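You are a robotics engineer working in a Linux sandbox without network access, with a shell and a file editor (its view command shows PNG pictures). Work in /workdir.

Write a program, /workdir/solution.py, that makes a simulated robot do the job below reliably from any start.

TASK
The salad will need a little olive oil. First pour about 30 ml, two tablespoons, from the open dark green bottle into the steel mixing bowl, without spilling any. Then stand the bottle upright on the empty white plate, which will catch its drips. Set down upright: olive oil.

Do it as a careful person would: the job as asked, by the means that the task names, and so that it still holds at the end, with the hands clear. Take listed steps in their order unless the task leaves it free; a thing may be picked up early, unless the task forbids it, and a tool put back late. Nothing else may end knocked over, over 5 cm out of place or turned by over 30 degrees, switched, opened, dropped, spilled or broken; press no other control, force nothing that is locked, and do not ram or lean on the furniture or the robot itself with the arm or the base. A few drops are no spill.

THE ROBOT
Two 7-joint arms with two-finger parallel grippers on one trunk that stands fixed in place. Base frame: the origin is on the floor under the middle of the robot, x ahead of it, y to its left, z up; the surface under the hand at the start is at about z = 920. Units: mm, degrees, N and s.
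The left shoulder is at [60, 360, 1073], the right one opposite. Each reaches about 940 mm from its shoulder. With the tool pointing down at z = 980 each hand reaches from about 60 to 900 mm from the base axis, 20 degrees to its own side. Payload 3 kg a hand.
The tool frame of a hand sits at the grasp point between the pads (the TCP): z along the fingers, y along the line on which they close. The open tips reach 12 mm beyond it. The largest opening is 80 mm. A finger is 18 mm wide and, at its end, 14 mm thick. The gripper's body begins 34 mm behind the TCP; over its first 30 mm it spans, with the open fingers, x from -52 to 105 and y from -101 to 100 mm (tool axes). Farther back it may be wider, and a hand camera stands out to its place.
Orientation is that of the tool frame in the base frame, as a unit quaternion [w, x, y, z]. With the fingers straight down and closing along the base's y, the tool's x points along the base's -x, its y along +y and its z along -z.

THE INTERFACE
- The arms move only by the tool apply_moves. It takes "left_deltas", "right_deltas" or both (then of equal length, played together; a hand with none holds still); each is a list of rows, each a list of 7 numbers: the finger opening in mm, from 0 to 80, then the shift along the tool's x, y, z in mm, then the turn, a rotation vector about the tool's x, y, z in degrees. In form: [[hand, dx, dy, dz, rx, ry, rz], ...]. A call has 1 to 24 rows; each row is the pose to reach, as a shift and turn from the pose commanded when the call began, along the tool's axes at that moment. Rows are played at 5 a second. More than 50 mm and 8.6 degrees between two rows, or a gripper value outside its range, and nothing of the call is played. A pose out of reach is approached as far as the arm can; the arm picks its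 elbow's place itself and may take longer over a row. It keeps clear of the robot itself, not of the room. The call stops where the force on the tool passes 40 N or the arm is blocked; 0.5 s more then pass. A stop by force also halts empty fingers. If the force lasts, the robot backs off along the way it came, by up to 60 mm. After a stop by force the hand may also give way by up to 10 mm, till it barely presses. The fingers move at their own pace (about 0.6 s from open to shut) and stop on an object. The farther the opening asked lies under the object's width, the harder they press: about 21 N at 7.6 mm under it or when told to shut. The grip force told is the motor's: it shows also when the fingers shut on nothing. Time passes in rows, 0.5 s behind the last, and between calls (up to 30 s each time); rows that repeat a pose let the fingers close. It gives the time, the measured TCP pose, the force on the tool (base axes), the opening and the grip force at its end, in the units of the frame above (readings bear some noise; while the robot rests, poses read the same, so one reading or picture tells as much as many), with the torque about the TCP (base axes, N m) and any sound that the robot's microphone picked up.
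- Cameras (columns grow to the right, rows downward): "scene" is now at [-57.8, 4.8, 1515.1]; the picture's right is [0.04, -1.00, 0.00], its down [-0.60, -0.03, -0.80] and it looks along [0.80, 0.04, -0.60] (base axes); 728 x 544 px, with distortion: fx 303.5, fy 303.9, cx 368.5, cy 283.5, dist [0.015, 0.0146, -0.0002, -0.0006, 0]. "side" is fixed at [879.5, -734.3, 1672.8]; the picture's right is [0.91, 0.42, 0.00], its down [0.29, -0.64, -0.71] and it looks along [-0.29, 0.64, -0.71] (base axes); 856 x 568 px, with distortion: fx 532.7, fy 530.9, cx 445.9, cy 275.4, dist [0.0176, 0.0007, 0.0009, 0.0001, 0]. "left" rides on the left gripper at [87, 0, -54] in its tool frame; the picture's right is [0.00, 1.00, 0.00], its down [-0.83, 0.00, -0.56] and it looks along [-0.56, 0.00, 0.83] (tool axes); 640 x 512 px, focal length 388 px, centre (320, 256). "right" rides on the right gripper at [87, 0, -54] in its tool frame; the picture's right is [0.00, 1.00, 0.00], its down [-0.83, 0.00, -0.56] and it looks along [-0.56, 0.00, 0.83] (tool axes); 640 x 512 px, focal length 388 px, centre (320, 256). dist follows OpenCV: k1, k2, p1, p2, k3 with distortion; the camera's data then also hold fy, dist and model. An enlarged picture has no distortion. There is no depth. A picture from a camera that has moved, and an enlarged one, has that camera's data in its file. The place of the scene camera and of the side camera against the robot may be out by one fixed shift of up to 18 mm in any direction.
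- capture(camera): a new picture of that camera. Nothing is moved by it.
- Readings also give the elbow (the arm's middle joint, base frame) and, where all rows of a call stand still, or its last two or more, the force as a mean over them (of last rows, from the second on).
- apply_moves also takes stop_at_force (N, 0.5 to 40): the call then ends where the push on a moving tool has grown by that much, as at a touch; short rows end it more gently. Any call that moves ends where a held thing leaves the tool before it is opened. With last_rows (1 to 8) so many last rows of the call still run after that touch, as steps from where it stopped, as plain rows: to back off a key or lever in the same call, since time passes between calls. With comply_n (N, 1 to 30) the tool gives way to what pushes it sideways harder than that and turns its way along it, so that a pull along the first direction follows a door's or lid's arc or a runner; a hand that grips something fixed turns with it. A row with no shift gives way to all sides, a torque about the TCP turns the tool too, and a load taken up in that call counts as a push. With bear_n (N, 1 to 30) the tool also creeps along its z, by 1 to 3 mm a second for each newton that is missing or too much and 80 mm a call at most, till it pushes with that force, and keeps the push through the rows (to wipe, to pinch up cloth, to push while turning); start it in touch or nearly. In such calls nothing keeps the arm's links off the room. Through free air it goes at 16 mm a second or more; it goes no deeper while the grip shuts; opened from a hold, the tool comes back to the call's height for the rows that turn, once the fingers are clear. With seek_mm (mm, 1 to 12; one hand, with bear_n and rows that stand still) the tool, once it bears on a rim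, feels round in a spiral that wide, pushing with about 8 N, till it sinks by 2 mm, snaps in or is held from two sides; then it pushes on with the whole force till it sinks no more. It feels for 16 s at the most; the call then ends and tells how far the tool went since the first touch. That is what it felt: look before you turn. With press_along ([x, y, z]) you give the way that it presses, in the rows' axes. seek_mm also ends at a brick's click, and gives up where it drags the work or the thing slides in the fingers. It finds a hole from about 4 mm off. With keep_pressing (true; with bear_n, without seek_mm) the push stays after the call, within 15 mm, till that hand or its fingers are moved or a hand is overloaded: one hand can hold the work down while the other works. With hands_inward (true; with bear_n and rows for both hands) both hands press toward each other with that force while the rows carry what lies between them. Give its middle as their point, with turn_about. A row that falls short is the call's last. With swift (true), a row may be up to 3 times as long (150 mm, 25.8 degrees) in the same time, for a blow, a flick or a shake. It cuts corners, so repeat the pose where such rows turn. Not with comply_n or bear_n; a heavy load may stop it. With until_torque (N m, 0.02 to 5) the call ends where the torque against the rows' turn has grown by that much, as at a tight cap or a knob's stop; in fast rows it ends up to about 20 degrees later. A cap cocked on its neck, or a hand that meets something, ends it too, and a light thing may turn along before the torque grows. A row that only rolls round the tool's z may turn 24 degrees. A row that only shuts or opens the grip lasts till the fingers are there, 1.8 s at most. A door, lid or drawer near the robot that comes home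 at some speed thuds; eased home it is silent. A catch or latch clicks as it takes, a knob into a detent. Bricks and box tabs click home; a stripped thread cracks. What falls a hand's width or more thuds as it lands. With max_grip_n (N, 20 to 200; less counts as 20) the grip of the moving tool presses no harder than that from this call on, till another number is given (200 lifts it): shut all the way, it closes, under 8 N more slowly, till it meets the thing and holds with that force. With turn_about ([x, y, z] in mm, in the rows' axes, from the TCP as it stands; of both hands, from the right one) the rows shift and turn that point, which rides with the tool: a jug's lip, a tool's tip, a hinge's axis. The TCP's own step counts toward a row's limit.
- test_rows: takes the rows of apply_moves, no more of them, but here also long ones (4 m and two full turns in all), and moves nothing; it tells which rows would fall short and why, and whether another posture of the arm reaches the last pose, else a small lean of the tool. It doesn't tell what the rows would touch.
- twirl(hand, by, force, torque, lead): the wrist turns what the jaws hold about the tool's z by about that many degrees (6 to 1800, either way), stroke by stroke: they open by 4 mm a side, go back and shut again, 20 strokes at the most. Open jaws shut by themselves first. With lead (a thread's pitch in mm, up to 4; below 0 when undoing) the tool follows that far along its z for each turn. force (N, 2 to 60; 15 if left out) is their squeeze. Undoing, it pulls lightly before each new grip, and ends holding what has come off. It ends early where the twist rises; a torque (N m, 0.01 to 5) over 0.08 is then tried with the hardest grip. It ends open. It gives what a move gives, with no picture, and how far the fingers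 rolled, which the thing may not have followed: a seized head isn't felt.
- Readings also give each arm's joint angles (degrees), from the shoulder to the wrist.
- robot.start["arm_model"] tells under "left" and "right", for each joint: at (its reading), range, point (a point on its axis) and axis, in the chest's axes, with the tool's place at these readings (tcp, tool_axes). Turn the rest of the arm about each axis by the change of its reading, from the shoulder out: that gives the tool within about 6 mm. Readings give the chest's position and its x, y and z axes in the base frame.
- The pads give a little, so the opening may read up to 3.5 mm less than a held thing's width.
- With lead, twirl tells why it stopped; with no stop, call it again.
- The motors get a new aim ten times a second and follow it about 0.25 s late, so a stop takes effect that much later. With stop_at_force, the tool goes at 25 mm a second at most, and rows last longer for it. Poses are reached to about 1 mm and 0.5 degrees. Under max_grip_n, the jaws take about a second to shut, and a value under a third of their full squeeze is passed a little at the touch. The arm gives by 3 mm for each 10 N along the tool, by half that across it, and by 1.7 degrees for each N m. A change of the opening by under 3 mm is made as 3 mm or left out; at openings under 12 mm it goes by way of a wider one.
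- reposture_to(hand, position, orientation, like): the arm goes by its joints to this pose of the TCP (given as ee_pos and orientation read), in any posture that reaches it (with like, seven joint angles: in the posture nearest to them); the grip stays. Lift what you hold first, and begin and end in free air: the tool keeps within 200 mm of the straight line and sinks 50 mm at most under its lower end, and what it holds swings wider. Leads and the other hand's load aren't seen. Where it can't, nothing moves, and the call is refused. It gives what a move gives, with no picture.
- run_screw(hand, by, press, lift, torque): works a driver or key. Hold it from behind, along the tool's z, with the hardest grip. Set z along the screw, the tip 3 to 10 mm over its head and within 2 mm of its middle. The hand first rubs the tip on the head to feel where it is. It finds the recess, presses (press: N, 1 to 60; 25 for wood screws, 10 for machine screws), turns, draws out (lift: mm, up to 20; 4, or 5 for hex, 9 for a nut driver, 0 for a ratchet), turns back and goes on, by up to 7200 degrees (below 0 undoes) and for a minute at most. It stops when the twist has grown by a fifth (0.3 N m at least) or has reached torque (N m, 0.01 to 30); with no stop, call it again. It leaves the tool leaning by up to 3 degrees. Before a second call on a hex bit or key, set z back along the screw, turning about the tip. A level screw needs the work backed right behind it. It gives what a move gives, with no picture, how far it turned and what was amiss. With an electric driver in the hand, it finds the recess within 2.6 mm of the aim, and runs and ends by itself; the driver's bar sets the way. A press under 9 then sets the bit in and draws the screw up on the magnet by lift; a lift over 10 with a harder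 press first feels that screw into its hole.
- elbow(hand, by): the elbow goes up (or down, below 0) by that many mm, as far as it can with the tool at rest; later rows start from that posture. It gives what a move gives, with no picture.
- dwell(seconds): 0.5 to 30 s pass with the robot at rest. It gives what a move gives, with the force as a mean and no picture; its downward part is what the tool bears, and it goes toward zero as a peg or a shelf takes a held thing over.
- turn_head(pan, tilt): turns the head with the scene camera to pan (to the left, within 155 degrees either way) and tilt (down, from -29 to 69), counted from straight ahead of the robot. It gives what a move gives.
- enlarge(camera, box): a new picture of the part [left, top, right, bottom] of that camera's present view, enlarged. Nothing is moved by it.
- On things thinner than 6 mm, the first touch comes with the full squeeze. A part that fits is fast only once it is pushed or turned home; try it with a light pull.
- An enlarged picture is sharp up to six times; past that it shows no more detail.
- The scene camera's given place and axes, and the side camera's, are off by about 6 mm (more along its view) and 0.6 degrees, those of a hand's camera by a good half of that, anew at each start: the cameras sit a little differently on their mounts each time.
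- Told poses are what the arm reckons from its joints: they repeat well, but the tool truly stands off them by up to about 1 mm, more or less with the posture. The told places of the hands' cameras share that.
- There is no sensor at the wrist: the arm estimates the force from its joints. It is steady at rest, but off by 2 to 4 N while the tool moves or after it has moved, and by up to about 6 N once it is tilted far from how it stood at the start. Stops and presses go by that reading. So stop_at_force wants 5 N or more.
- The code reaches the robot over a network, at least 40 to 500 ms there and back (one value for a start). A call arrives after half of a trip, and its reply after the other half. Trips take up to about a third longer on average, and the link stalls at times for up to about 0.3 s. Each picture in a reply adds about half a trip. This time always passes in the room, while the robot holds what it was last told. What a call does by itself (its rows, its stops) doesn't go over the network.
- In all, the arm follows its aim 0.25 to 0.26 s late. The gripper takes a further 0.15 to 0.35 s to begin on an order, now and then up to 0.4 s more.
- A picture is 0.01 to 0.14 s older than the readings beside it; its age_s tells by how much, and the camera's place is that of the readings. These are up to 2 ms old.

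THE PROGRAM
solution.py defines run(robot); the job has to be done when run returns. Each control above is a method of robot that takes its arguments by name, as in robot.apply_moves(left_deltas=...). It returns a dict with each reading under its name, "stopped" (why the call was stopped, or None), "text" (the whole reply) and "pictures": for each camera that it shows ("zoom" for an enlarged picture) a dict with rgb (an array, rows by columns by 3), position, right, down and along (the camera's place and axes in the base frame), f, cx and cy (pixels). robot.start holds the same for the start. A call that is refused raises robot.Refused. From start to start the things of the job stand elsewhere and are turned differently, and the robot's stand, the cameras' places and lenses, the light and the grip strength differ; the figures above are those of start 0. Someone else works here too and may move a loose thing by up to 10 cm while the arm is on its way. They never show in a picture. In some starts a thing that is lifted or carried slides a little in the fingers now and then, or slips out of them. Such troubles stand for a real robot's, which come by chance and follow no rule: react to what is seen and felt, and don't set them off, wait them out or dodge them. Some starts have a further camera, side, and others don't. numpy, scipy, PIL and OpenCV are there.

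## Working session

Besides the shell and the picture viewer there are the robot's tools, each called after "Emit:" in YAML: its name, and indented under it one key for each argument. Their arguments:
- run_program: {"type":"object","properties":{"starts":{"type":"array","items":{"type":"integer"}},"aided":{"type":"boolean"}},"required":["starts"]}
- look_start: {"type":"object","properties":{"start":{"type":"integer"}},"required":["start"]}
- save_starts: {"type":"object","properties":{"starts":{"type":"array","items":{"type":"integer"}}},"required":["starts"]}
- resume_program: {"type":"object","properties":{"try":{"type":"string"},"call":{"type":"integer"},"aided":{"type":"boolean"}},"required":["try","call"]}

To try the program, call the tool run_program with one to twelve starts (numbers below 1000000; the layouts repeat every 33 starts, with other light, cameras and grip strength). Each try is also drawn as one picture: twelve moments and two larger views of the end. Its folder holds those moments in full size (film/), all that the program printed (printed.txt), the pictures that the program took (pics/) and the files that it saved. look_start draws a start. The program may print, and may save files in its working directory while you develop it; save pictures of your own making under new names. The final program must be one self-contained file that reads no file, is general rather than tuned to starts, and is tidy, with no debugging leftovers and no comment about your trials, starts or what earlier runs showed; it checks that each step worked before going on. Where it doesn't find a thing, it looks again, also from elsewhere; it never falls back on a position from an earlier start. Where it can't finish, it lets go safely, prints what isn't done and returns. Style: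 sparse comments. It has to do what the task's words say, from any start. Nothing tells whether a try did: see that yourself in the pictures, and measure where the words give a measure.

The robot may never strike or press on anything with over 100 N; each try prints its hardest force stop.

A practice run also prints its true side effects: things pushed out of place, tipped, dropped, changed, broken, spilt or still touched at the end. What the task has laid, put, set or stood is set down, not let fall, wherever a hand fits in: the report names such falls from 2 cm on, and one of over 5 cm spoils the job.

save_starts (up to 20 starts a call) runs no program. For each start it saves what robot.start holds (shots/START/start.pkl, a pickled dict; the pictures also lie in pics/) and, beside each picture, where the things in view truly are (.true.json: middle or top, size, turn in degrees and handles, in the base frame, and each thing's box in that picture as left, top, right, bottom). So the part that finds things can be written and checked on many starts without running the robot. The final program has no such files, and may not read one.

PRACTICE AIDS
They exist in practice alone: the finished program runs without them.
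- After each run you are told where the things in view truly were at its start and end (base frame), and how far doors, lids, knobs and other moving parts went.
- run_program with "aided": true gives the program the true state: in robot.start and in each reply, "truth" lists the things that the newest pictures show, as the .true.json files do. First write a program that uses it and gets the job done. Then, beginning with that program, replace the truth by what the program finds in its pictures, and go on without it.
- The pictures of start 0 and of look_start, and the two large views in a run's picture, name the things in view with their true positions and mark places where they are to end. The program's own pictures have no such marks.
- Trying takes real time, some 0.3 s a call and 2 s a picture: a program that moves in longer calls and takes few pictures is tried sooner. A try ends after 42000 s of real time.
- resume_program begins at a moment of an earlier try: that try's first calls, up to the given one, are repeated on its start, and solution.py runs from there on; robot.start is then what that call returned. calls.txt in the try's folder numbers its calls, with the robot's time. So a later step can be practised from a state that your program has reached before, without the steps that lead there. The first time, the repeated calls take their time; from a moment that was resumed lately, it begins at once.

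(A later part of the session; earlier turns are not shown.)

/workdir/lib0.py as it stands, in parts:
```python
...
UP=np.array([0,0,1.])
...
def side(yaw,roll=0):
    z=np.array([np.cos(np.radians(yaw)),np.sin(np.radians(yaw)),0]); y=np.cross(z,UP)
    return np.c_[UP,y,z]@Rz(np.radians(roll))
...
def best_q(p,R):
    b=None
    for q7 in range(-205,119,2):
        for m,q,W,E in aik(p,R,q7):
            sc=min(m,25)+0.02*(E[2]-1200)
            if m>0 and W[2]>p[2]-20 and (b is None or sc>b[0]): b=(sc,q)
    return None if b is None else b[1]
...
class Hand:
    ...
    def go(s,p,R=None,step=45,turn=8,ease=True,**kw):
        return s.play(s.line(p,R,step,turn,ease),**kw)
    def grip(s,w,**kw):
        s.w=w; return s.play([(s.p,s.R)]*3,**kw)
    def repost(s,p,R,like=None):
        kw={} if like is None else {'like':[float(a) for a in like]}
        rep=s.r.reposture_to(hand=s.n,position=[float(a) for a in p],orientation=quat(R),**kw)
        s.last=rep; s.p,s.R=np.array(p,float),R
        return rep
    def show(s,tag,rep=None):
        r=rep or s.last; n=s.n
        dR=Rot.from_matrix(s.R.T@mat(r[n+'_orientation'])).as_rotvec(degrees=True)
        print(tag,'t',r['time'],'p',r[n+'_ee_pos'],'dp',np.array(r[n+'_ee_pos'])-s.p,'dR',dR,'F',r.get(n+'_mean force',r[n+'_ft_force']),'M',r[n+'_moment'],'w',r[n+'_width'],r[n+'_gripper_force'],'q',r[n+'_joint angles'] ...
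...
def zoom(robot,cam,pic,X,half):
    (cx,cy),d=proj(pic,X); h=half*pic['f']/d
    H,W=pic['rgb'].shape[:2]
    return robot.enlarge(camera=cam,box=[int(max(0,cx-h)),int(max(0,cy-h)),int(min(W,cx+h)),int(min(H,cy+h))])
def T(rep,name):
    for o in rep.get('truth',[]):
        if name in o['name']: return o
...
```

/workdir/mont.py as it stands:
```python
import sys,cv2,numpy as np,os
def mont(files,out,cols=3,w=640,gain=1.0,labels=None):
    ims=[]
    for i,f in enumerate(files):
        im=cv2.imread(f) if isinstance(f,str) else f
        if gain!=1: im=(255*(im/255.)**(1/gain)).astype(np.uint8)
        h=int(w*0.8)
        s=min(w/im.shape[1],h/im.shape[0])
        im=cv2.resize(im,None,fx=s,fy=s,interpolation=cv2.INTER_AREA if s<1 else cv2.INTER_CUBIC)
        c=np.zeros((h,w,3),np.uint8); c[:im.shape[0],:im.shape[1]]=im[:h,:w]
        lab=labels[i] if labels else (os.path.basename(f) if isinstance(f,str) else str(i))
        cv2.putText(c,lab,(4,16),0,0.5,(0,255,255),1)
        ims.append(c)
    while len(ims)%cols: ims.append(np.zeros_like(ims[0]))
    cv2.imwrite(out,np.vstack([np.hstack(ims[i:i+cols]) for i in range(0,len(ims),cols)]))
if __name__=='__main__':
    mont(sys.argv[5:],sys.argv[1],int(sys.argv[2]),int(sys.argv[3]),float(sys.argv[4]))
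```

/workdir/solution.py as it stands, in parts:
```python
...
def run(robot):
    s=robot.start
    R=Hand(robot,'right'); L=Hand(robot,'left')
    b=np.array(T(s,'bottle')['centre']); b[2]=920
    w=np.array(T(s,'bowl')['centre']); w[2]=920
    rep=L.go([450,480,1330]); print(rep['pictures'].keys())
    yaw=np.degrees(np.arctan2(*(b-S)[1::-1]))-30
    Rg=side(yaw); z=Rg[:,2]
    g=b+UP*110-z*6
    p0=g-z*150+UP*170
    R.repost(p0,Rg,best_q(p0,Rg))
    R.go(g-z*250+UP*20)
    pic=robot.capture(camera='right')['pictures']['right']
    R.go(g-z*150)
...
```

```bash
cd /workdir; grep -v "^left_\|^right\|^chest\|^head" runs/005_start0/printed.txt | sed "s/'size': \[[^]]*\], //g; s/'name': //g" | cut -c1-230 | awk 'NR<12 || /olive/ || NR%4==0'; ls runs/005_start0/pics | grep png | tr '\n' ' '; python3 mont.py view/m.png 4 480 1.2 runs/005_start0/pics/*zoom.png
```

```text
dict_keys([])
lift t 21.9 p [724.4, -111.6, 1140.2] dp [0.31 0.38 0.2 ] dR [0.2 0.  0. ] F [1.5, 0.9, -6.3] M [0.16, -0.03, -0.55] w 77.4 20.5 q [-99.4, -22.2, 119.9, 111.7, -122.6, 36.5, -29.5]
over t 25.1 p [688.6, -367.9, 1136.3] dp [-0.39 -0.62 -0.7 ] dR [ 0.18 -0.    0.  ] F [-0.4, 1.9, -5.9] M [-0.02, 0.07, -0.24] w 77.4 20.8 q [-95.3, 0.8, 103.3, 130.1, -127.1, 54.7, -38.3]
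time: 28.0
0 {'olive oil bottle', 'centre': [695.0, -371.0, 1141.0], 'yaw': 89.0, 'tilt': 0, 'foot_top_z': [1026.0, 1255.0]} {'steel mixing bowl', 'centre': [730.0, -333.0, 955.0], 'yaw': -4.0, 'tilt': 0, 'foot_top_z': [920.0, 990.0]}
75 t 34.5 p [631.5, -457.0, 1035.2] dp [-0.33 -0.66  0.12] dR [ 0.25  0.17 -0.16] F [-0.6, 0.3, -5.2] M [0.21, -0.07, -0.12] w 76.5 19.3 q [-99.9, -16.8, 97.9, 141.1, -140.9, 50.8, -83.1]
75 {'olive oil bottle', 'centre': [638.0, -459.0, 1036.0], 'yaw': 128.0, 'tilt': 75, 'foot_top_z': [954.0, 1118.0]} {'steel mixing bowl', 'centre': [699.0, -331.0, 986.0], 'yaw': 26.0, 'tilt': 39, 'foot_top_z': [874.0, 1097.0]}
80 t 36.9 p [630.9, -457.5, 1045.3] dp [-0.23 -0.07 -0.04] dR [-0.15 -0.13 -0.09] F [0.96, 1.66, -7.76] M [0.19, -0.17, -0.42] w 76.5 19.2 q [-95.9, -16.4, 93.6, 141.1, -140.3, 50.2, -89.2]
80 t 38.0 p [630.9, -457.5, 1045.3] dp [-0.23 -0.07 -0.04] dR [-0.15 -0.13 -0.09] F [1.02, 1.69, -7.7] M [0.19, -0.17, -0.43] w 76.5 19.0 q [-95.9, -16.4, 93.6, 141.1, -140.3, 50.2, -89.2]
80 t 39.1 p [630.9, -457.5, 1045.3] dp [-0.23 -0.07 -0.04] dR [-0.15 -0.13 -0.09] F [1.02, 1.71, -7.68] M [0.18, -0.16, -0.43] w 76.5 18.8 q [-95.9, -16.4, 93.6, 141.1, -140.3, 50.2, -89.2]
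80 {'olive oil bottle', 'centre': [637.0, -460.0, 1046.0], 'yaw': 134.0, 'tilt': 80, 'foot_top_z': [973.0, 1119.0]} {'steel mixing bowl', 'centre': [725.0, -309.0, 955.0], 'yaw': 29.0, 'tilt': 0, 'foot_top_z': [920.0, 990.0]}
82 t 41.5 p [630.9, -457.8, 1049.5] dp [-0.09 -0.15  0.03] dR [ 0.09 -0.15  0.1 ] F [1.19, 1.57, -7.53] M [0.24, -0.13, -0.43] w 76.5 19.2 q [-93.9, -16.8, 91.4, 141.0, -140.3, 49.2, -91.1]
82 {'olive oil bottle', 'centre': [637.0, -460.0, 1050.0], 'yaw': 136.0, 'tilt': 82, 'foot_top_z': [980.0, 1120.0]} {'steel mixing bowl', 'centre': [725.0, -309.0, 955.0], 'yaw': 29.0, 'tilt': 0, 'foot_top_z': [920.0, 990.0]}
84 t 46.2 p [630.7, -457.8, 1053.8] dp [-0.22 -0.05  0.19] dR [-0.15 -0.1   0.02] F [0.68, 0.89, -6.48] M [0.28, -0.05, -0.27] w 76.5 19.0 q [-92.3, -17.7, 89.6, 140.9, -140.1, 48.4, -92.7]
84 {'olive oil bottle', 'centre': [637.0, -460.0, 1054.0], 'yaw': 139.0, 'tilt': 84, 'foot_top_z': [988.0, 1121.0]} {'steel mixing bowl', 'centre': [725.0, -309.0, 955.0], 'yaw': 29.0, 'tilt': 0, 'foot_top_z': [920.0, 990.0]}
86 t 50.8 p [630.5, -457.6, 1057.8] dp [-0.44  0.13  0.06] dR [-0.22 -0.14 -0.05] F [0.3, 1.6, -6.68] M [0.4, -0.1, -0.33] w 76.5 19.5 q [-91.0, -18.7, 88.2, 140.7, -140.1, 47.4, -94.4]
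86 {'olive oil bottle', 'centre': [637.0, -460.0, 1058.0], 'yaw': 141.0, 'tilt': 86, 'foot_top_z': [996.0, 1120.0]} {'steel mixing bowl', 'centre': [725.0, -309.0, 955.0], 'yaw': 29.0, 'tilt': 0, 'foot_top_z': [920.0, 990.0]}
88 t 55.4 p [631.1, -457.9, 1062.1] dp [ 0.07 -0.31  0.22] dR [ 0.03 -0.08  0.14] F [0.58, 1.1, -6.47] M [0.36, -0.15, -0.34] w 76.5 19.6 q [-89.9, -19.5, 86.7, 140.4, -140.0, 46.1, -95.9]
88 {'olive oil bottle', 'centre': [637.0, -460.0, 1062.0], 'yaw': 144.0, 'tilt': 88, 'foot_top_z': [1003.0, 1121.0]} {'steel mixing bowl', 'centre': [725.0, -309.0, 955.0], 'yaw': 29.0, 'tilt': 0, 'foot_top_z': [920.0, 990.0]}
90 t 60.0 p [630.9, -457.0, 1065.6] dp [-0.29  0.33 -0.4 ] dR [-0.18 -0.12 -0.01] F [1.23, 1.34, -6.68] M [0.36, -0.14, -0.41] w 76.5 19.3 q [-88.9, -20.7, 85.6, 140.2, -139.7, 45.2, -97.6]
90 {'olive oil bottle', 'centre': [637.0, -459.0, 1066.0], 'yaw': 147.0, 'tilt': 90, 'foot_top_z': [1011.0, 1120.0]} {'steel mixing bowl', 'centre': [725.0, -309.0, 955.0], 'yaw': 29.0, 'tilt': 0, 'foot_top_z': [920.0, 990.0]}
92 t 64.7 p [631.4, -456.6, 1069.4] dp [-0.04  0.34 -0.71] dR [-0.15 -0.01  0.07] F [1.16, 0.81, -6.87] M [0.19, -0.2, -0.33] w 76.5 19.6 q [-88.1, -21.6, 84.6, 139.9, -139.8, 44.1, -99.1]
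92 {'olive oil bottle', 'centre': [638.0, -459.0, 1070.0], 'yaw': 150.0, 'tilt': 92, 'foot_top_z': [1012.0, 1128.0]} {'steel mixing bowl', 'centre': [725.0, -309.0, 955.0], 'yaw': 29.0, 'tilt': 0, 'foot_top_z': [920.0, 990.0]}
94 t 69.3 p [632.3, -456.2, 1074.1] dp [ 0.54  0.24 -0.1 ] dR [ 0.   -0.15  0.12] F [0.3, 0.31, -7.32] M [0.14, -0.15, -0.22] w 76.5 19.1 q [-87.5, -22.6, 83.7, 139.5, -139.5, 42.9, -100.8]
94 {'olive oil bottle', 'centre': [638.0, -459.0, 1074.0], 'yaw': 152.0, 'tilt': 94, 'foot_top_z': [1012.0, 1136.0]} {'steel mixing bowl', 'centre': [725.0, -309.0, 955.0], 'yaw': 29.0, 'tilt': 0, 'foot_top_z': [920.0, 990.0]}
96 t 73.9 p [632.3, -455.5, 1078.1] dp [ 0.14  0.32 -0.17] dR [ 0.15 -0.14  0.17] F [-0.25, 1.09, -7.26] M [0.17, -0.17, -0.26] w 76.5 19.7 q [-86.7, -23.6, 82.7, 139.2, -139.3, 41.5, -102.4]
96 {'olive oil bottle', 'centre': [638.0, -458.0, 1078.0], 'yaw': 155.0, 'tilt': 96, 'foot_top_z': [1013.0, 1144.0]} {'steel mixing bowl', 'centre': [725.0, -309.0, 955.0], 'yaw': 29.0, 'tilt': 0, 'foot_top_z': [920.0, 990.0]}
98 t 78.5 p [633.2, -454.6, 1082.1] dp [ 0.56  0.47 -0.22] dR [-0.11 -0.15  0.27] F [-0.07, 1.54, -7.2] M [0.06, -0.12, -0.39] w 76.5 19.7 q [-86.4, -24.6, 82.3, 138.8, -139.1, 40.7, -103.9]
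98 {'olive oil bottle', 'centre': [639.0, -457.0, 1082.0], 'yaw': 157.0, 'tilt': 98, 'foot_top_z': [1013.0, 1151.0]} {'steel mixing bowl', 'centre': [725.0, -309.0, 955.0], 'yaw': 29.0, 'tilt': 0, 'foot_top_z': [920.0, 990.0]}
0 {'olive oil bottle', 'centre': [694.0, -371.0, 1135.0], 'yaw': 96.0, 'tilt': 1, 'foot_top_z': [1021.0, 1250.0]} {'steel mixing bowl', 'centre': [727.0, -231.0, 963.0], 'yaw': 4.0, 'tilt': 10, 'foot_top_z': [905.0, 1022.0]}
000_left.png 000_right.png 000_scene.png 000_side.png 005_right.png 007_right.png 009_right.png 015_right.png 020_left.png 021_zoom.png 025_left.png 026_zoom.png 032_left.png 033_zoom.png 038_left.png 039_zoom.png 045_left.png 046_zoom.png 052_left.png 053_zoom.png 059_left.png 060_zoom.png 066_left.png 067_zoom.png 072_left.png 073_zoom.png 079_left.png 080_zoom.png 086_left.png 087_zoom.png 093_left.png 094_zoom.png 097_left.png 098_zoom.png 
```

View /workdir/view/m.png

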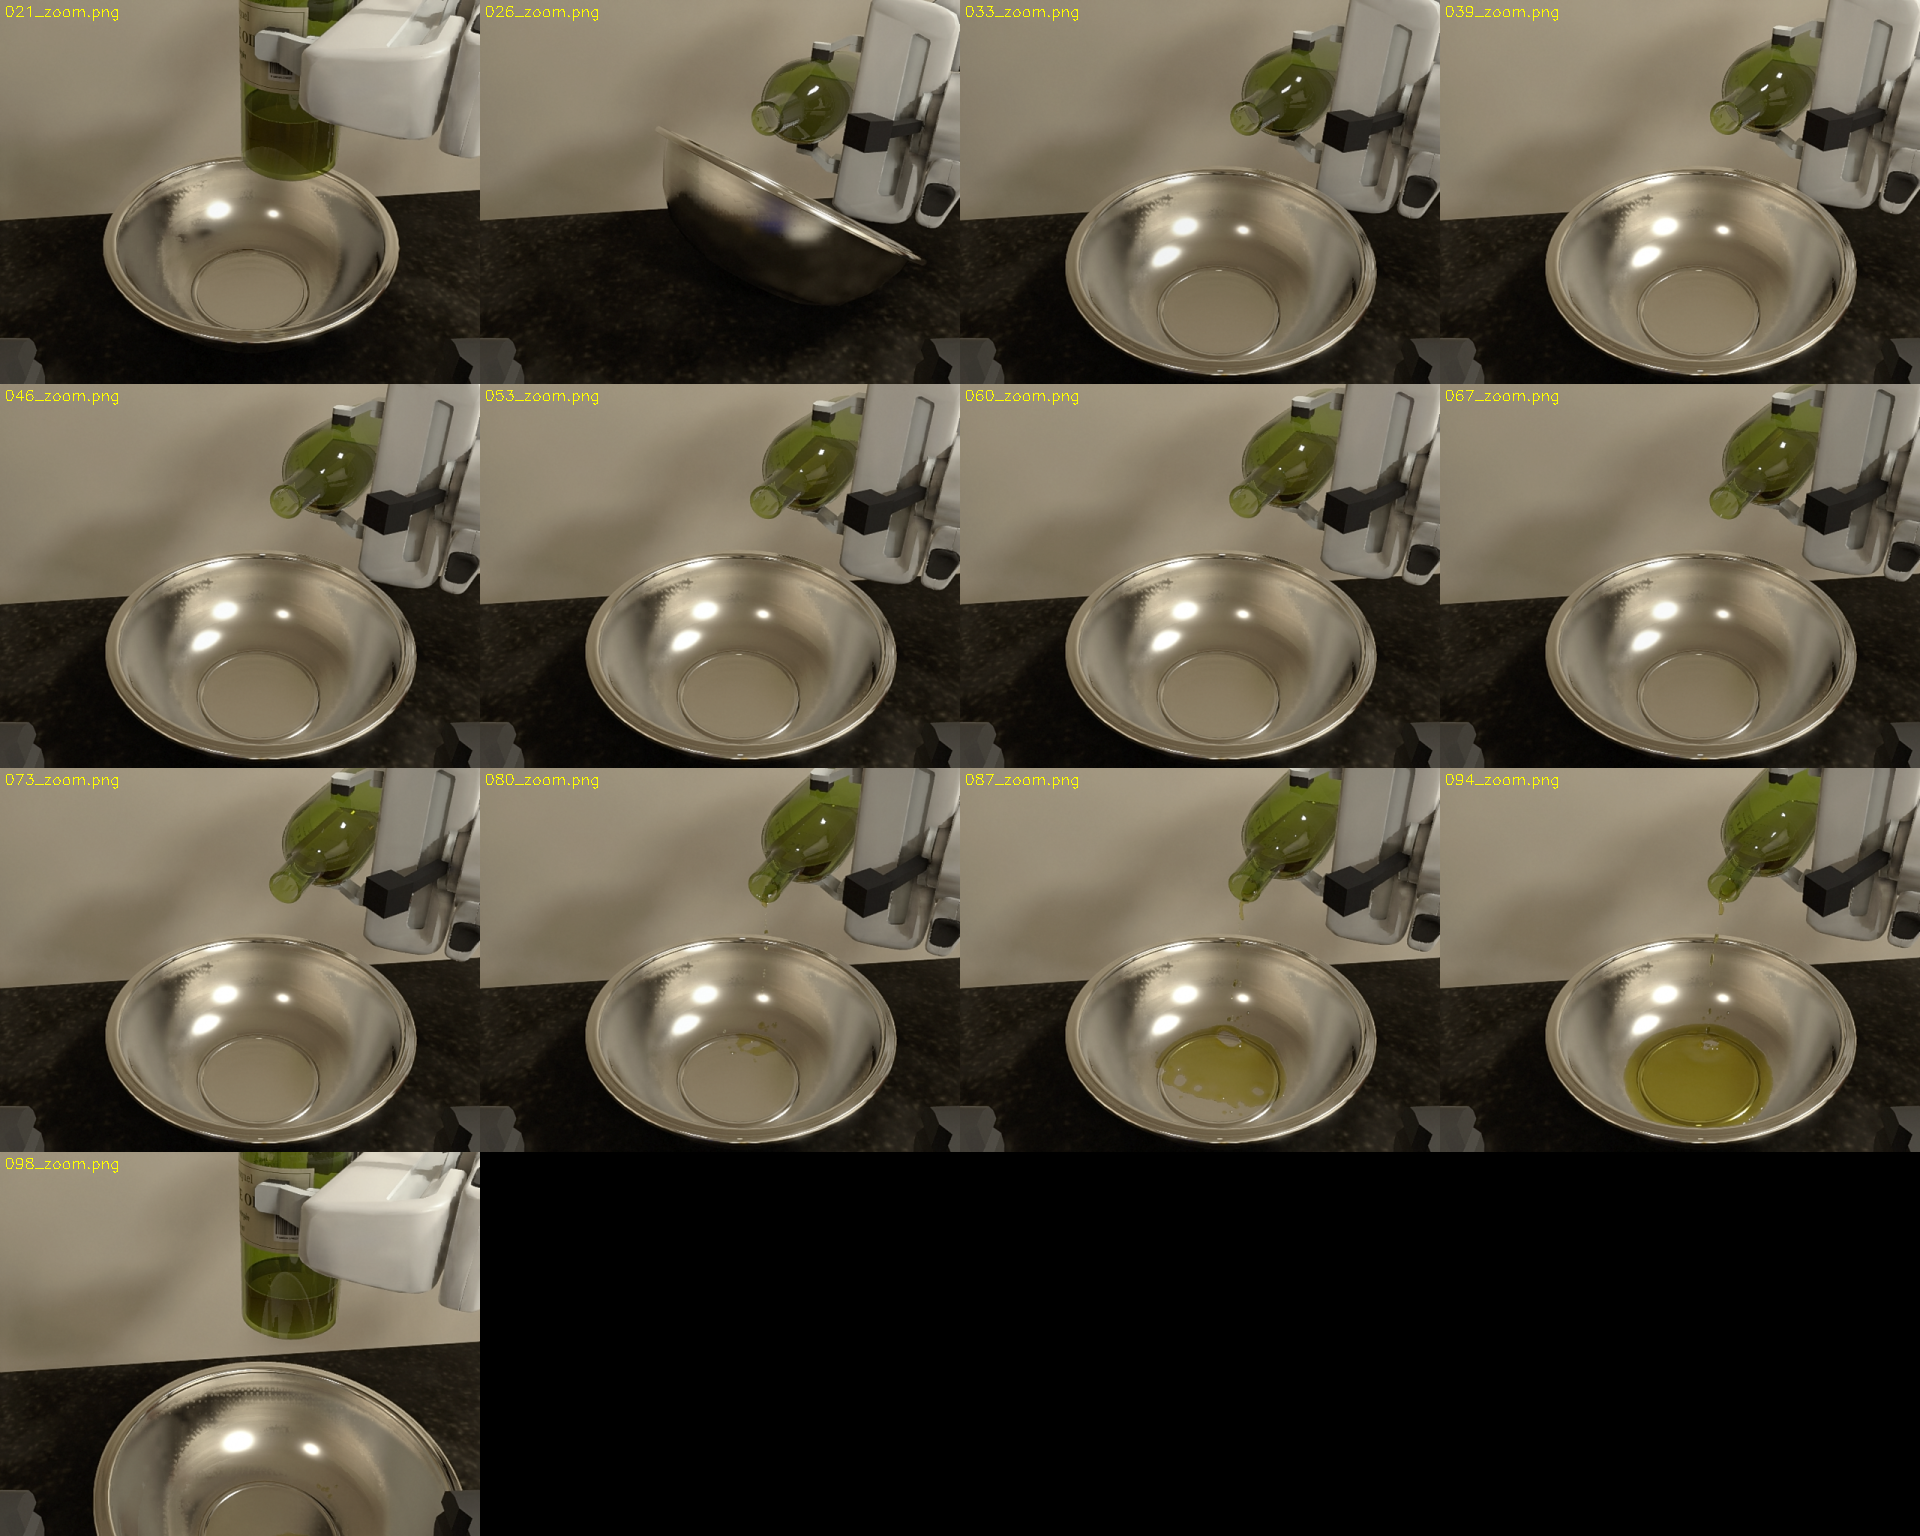

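```bash
cd /workdir; P=runs/005_start0/pics; python3 mont.py view/m.png 3 640 1.2 $P/005_right.png $P/007_right.png $P/009_right.png $P/015_right.png $P/087_zoom.png $P/094_zoom.png $P/021_zoom.png $P/098_zoom.png $P/093_left.png
```

```text
(no output)
```

View /workdir/view/m.png

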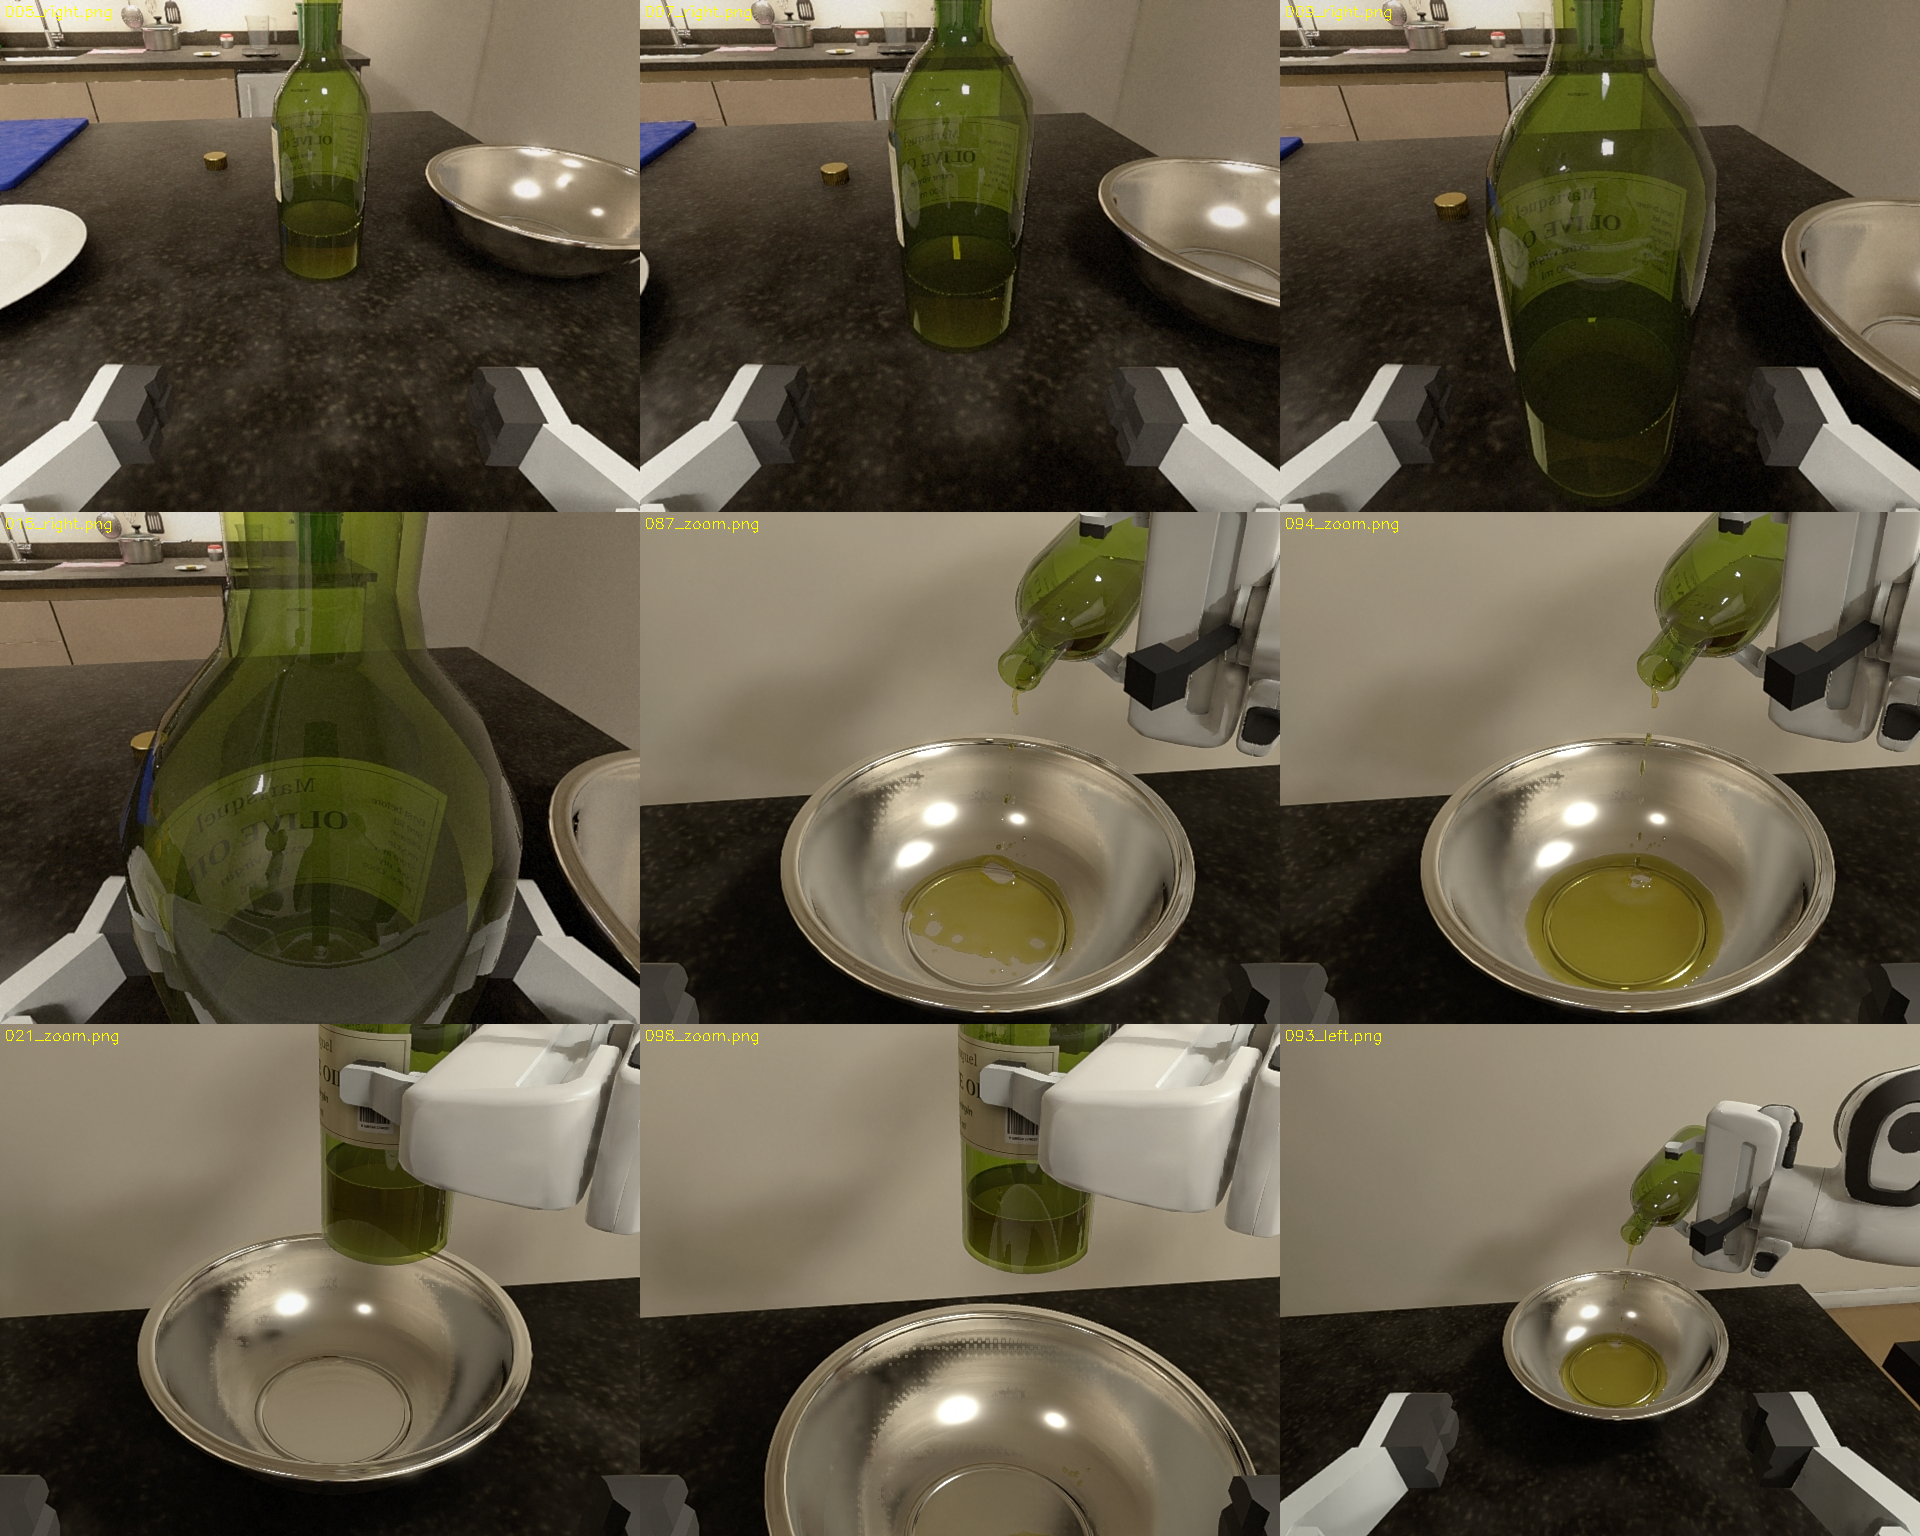

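```bash
cd /workdir; cat > e3.py <<'EOF'
def run(robot):
    s=robot.start
    R=Hand(robot,'right'); L=Hand(robot,'left')
    b=np.array(T(s,'bottle')['centre']); b[2]=920
    zoom(robot,'scene',s['pictures']['scene'],b+UP*110,135)
    rep=L.go([450,480,1330])
    yaw=np.degrees(np.arctan2(*(b-S)[1::-1]))-30
    Rg=side(yaw); z=Rg[:,2]
    g=b+UP*110-z*6
    p0=g-z*150+UP*170
    R.repost(p0,Rg,best_q(p0,Rg))
    R.go(g-z*150)
    r=robot.capture(camera='right'); print(T(r,'bottle'))
    b=np.array(T(r,'bottle')['centre']); b[2]=920; g=b+UP*110-z*6
    R.go(g-z*60)
    r=robot.capture(camera='right'); print(T(r,'bottle'))
    off=[1.5,2.5,3.5,5][int(abs(s['left_ee_pos'][0])*10)%4]
    g=g+Rg[:,1]*off
    R.go(g-z*25,step=6); R.show(f'off {off}')
    R.go(g,step=3,stop_at_force=8); R.show('at')
    r=robot.capture(camera='right'); o=T(r,'bottle'); print(o, 'moved', Rg.T@(np.array(o['centre'])-b-UP*114))
    R.grip(0); R.show('grip')
    R.go(g+UP*30,step=15); R.show('lift')
    r=robot.capture(camera='right'); o=T(r,'bottle'); print(o, 'in hand', Rg.T@(np.array(o['centre'])-R.p))
EOF
cat lib0.py e3.py > solution.py
```

```text
(no output)
```

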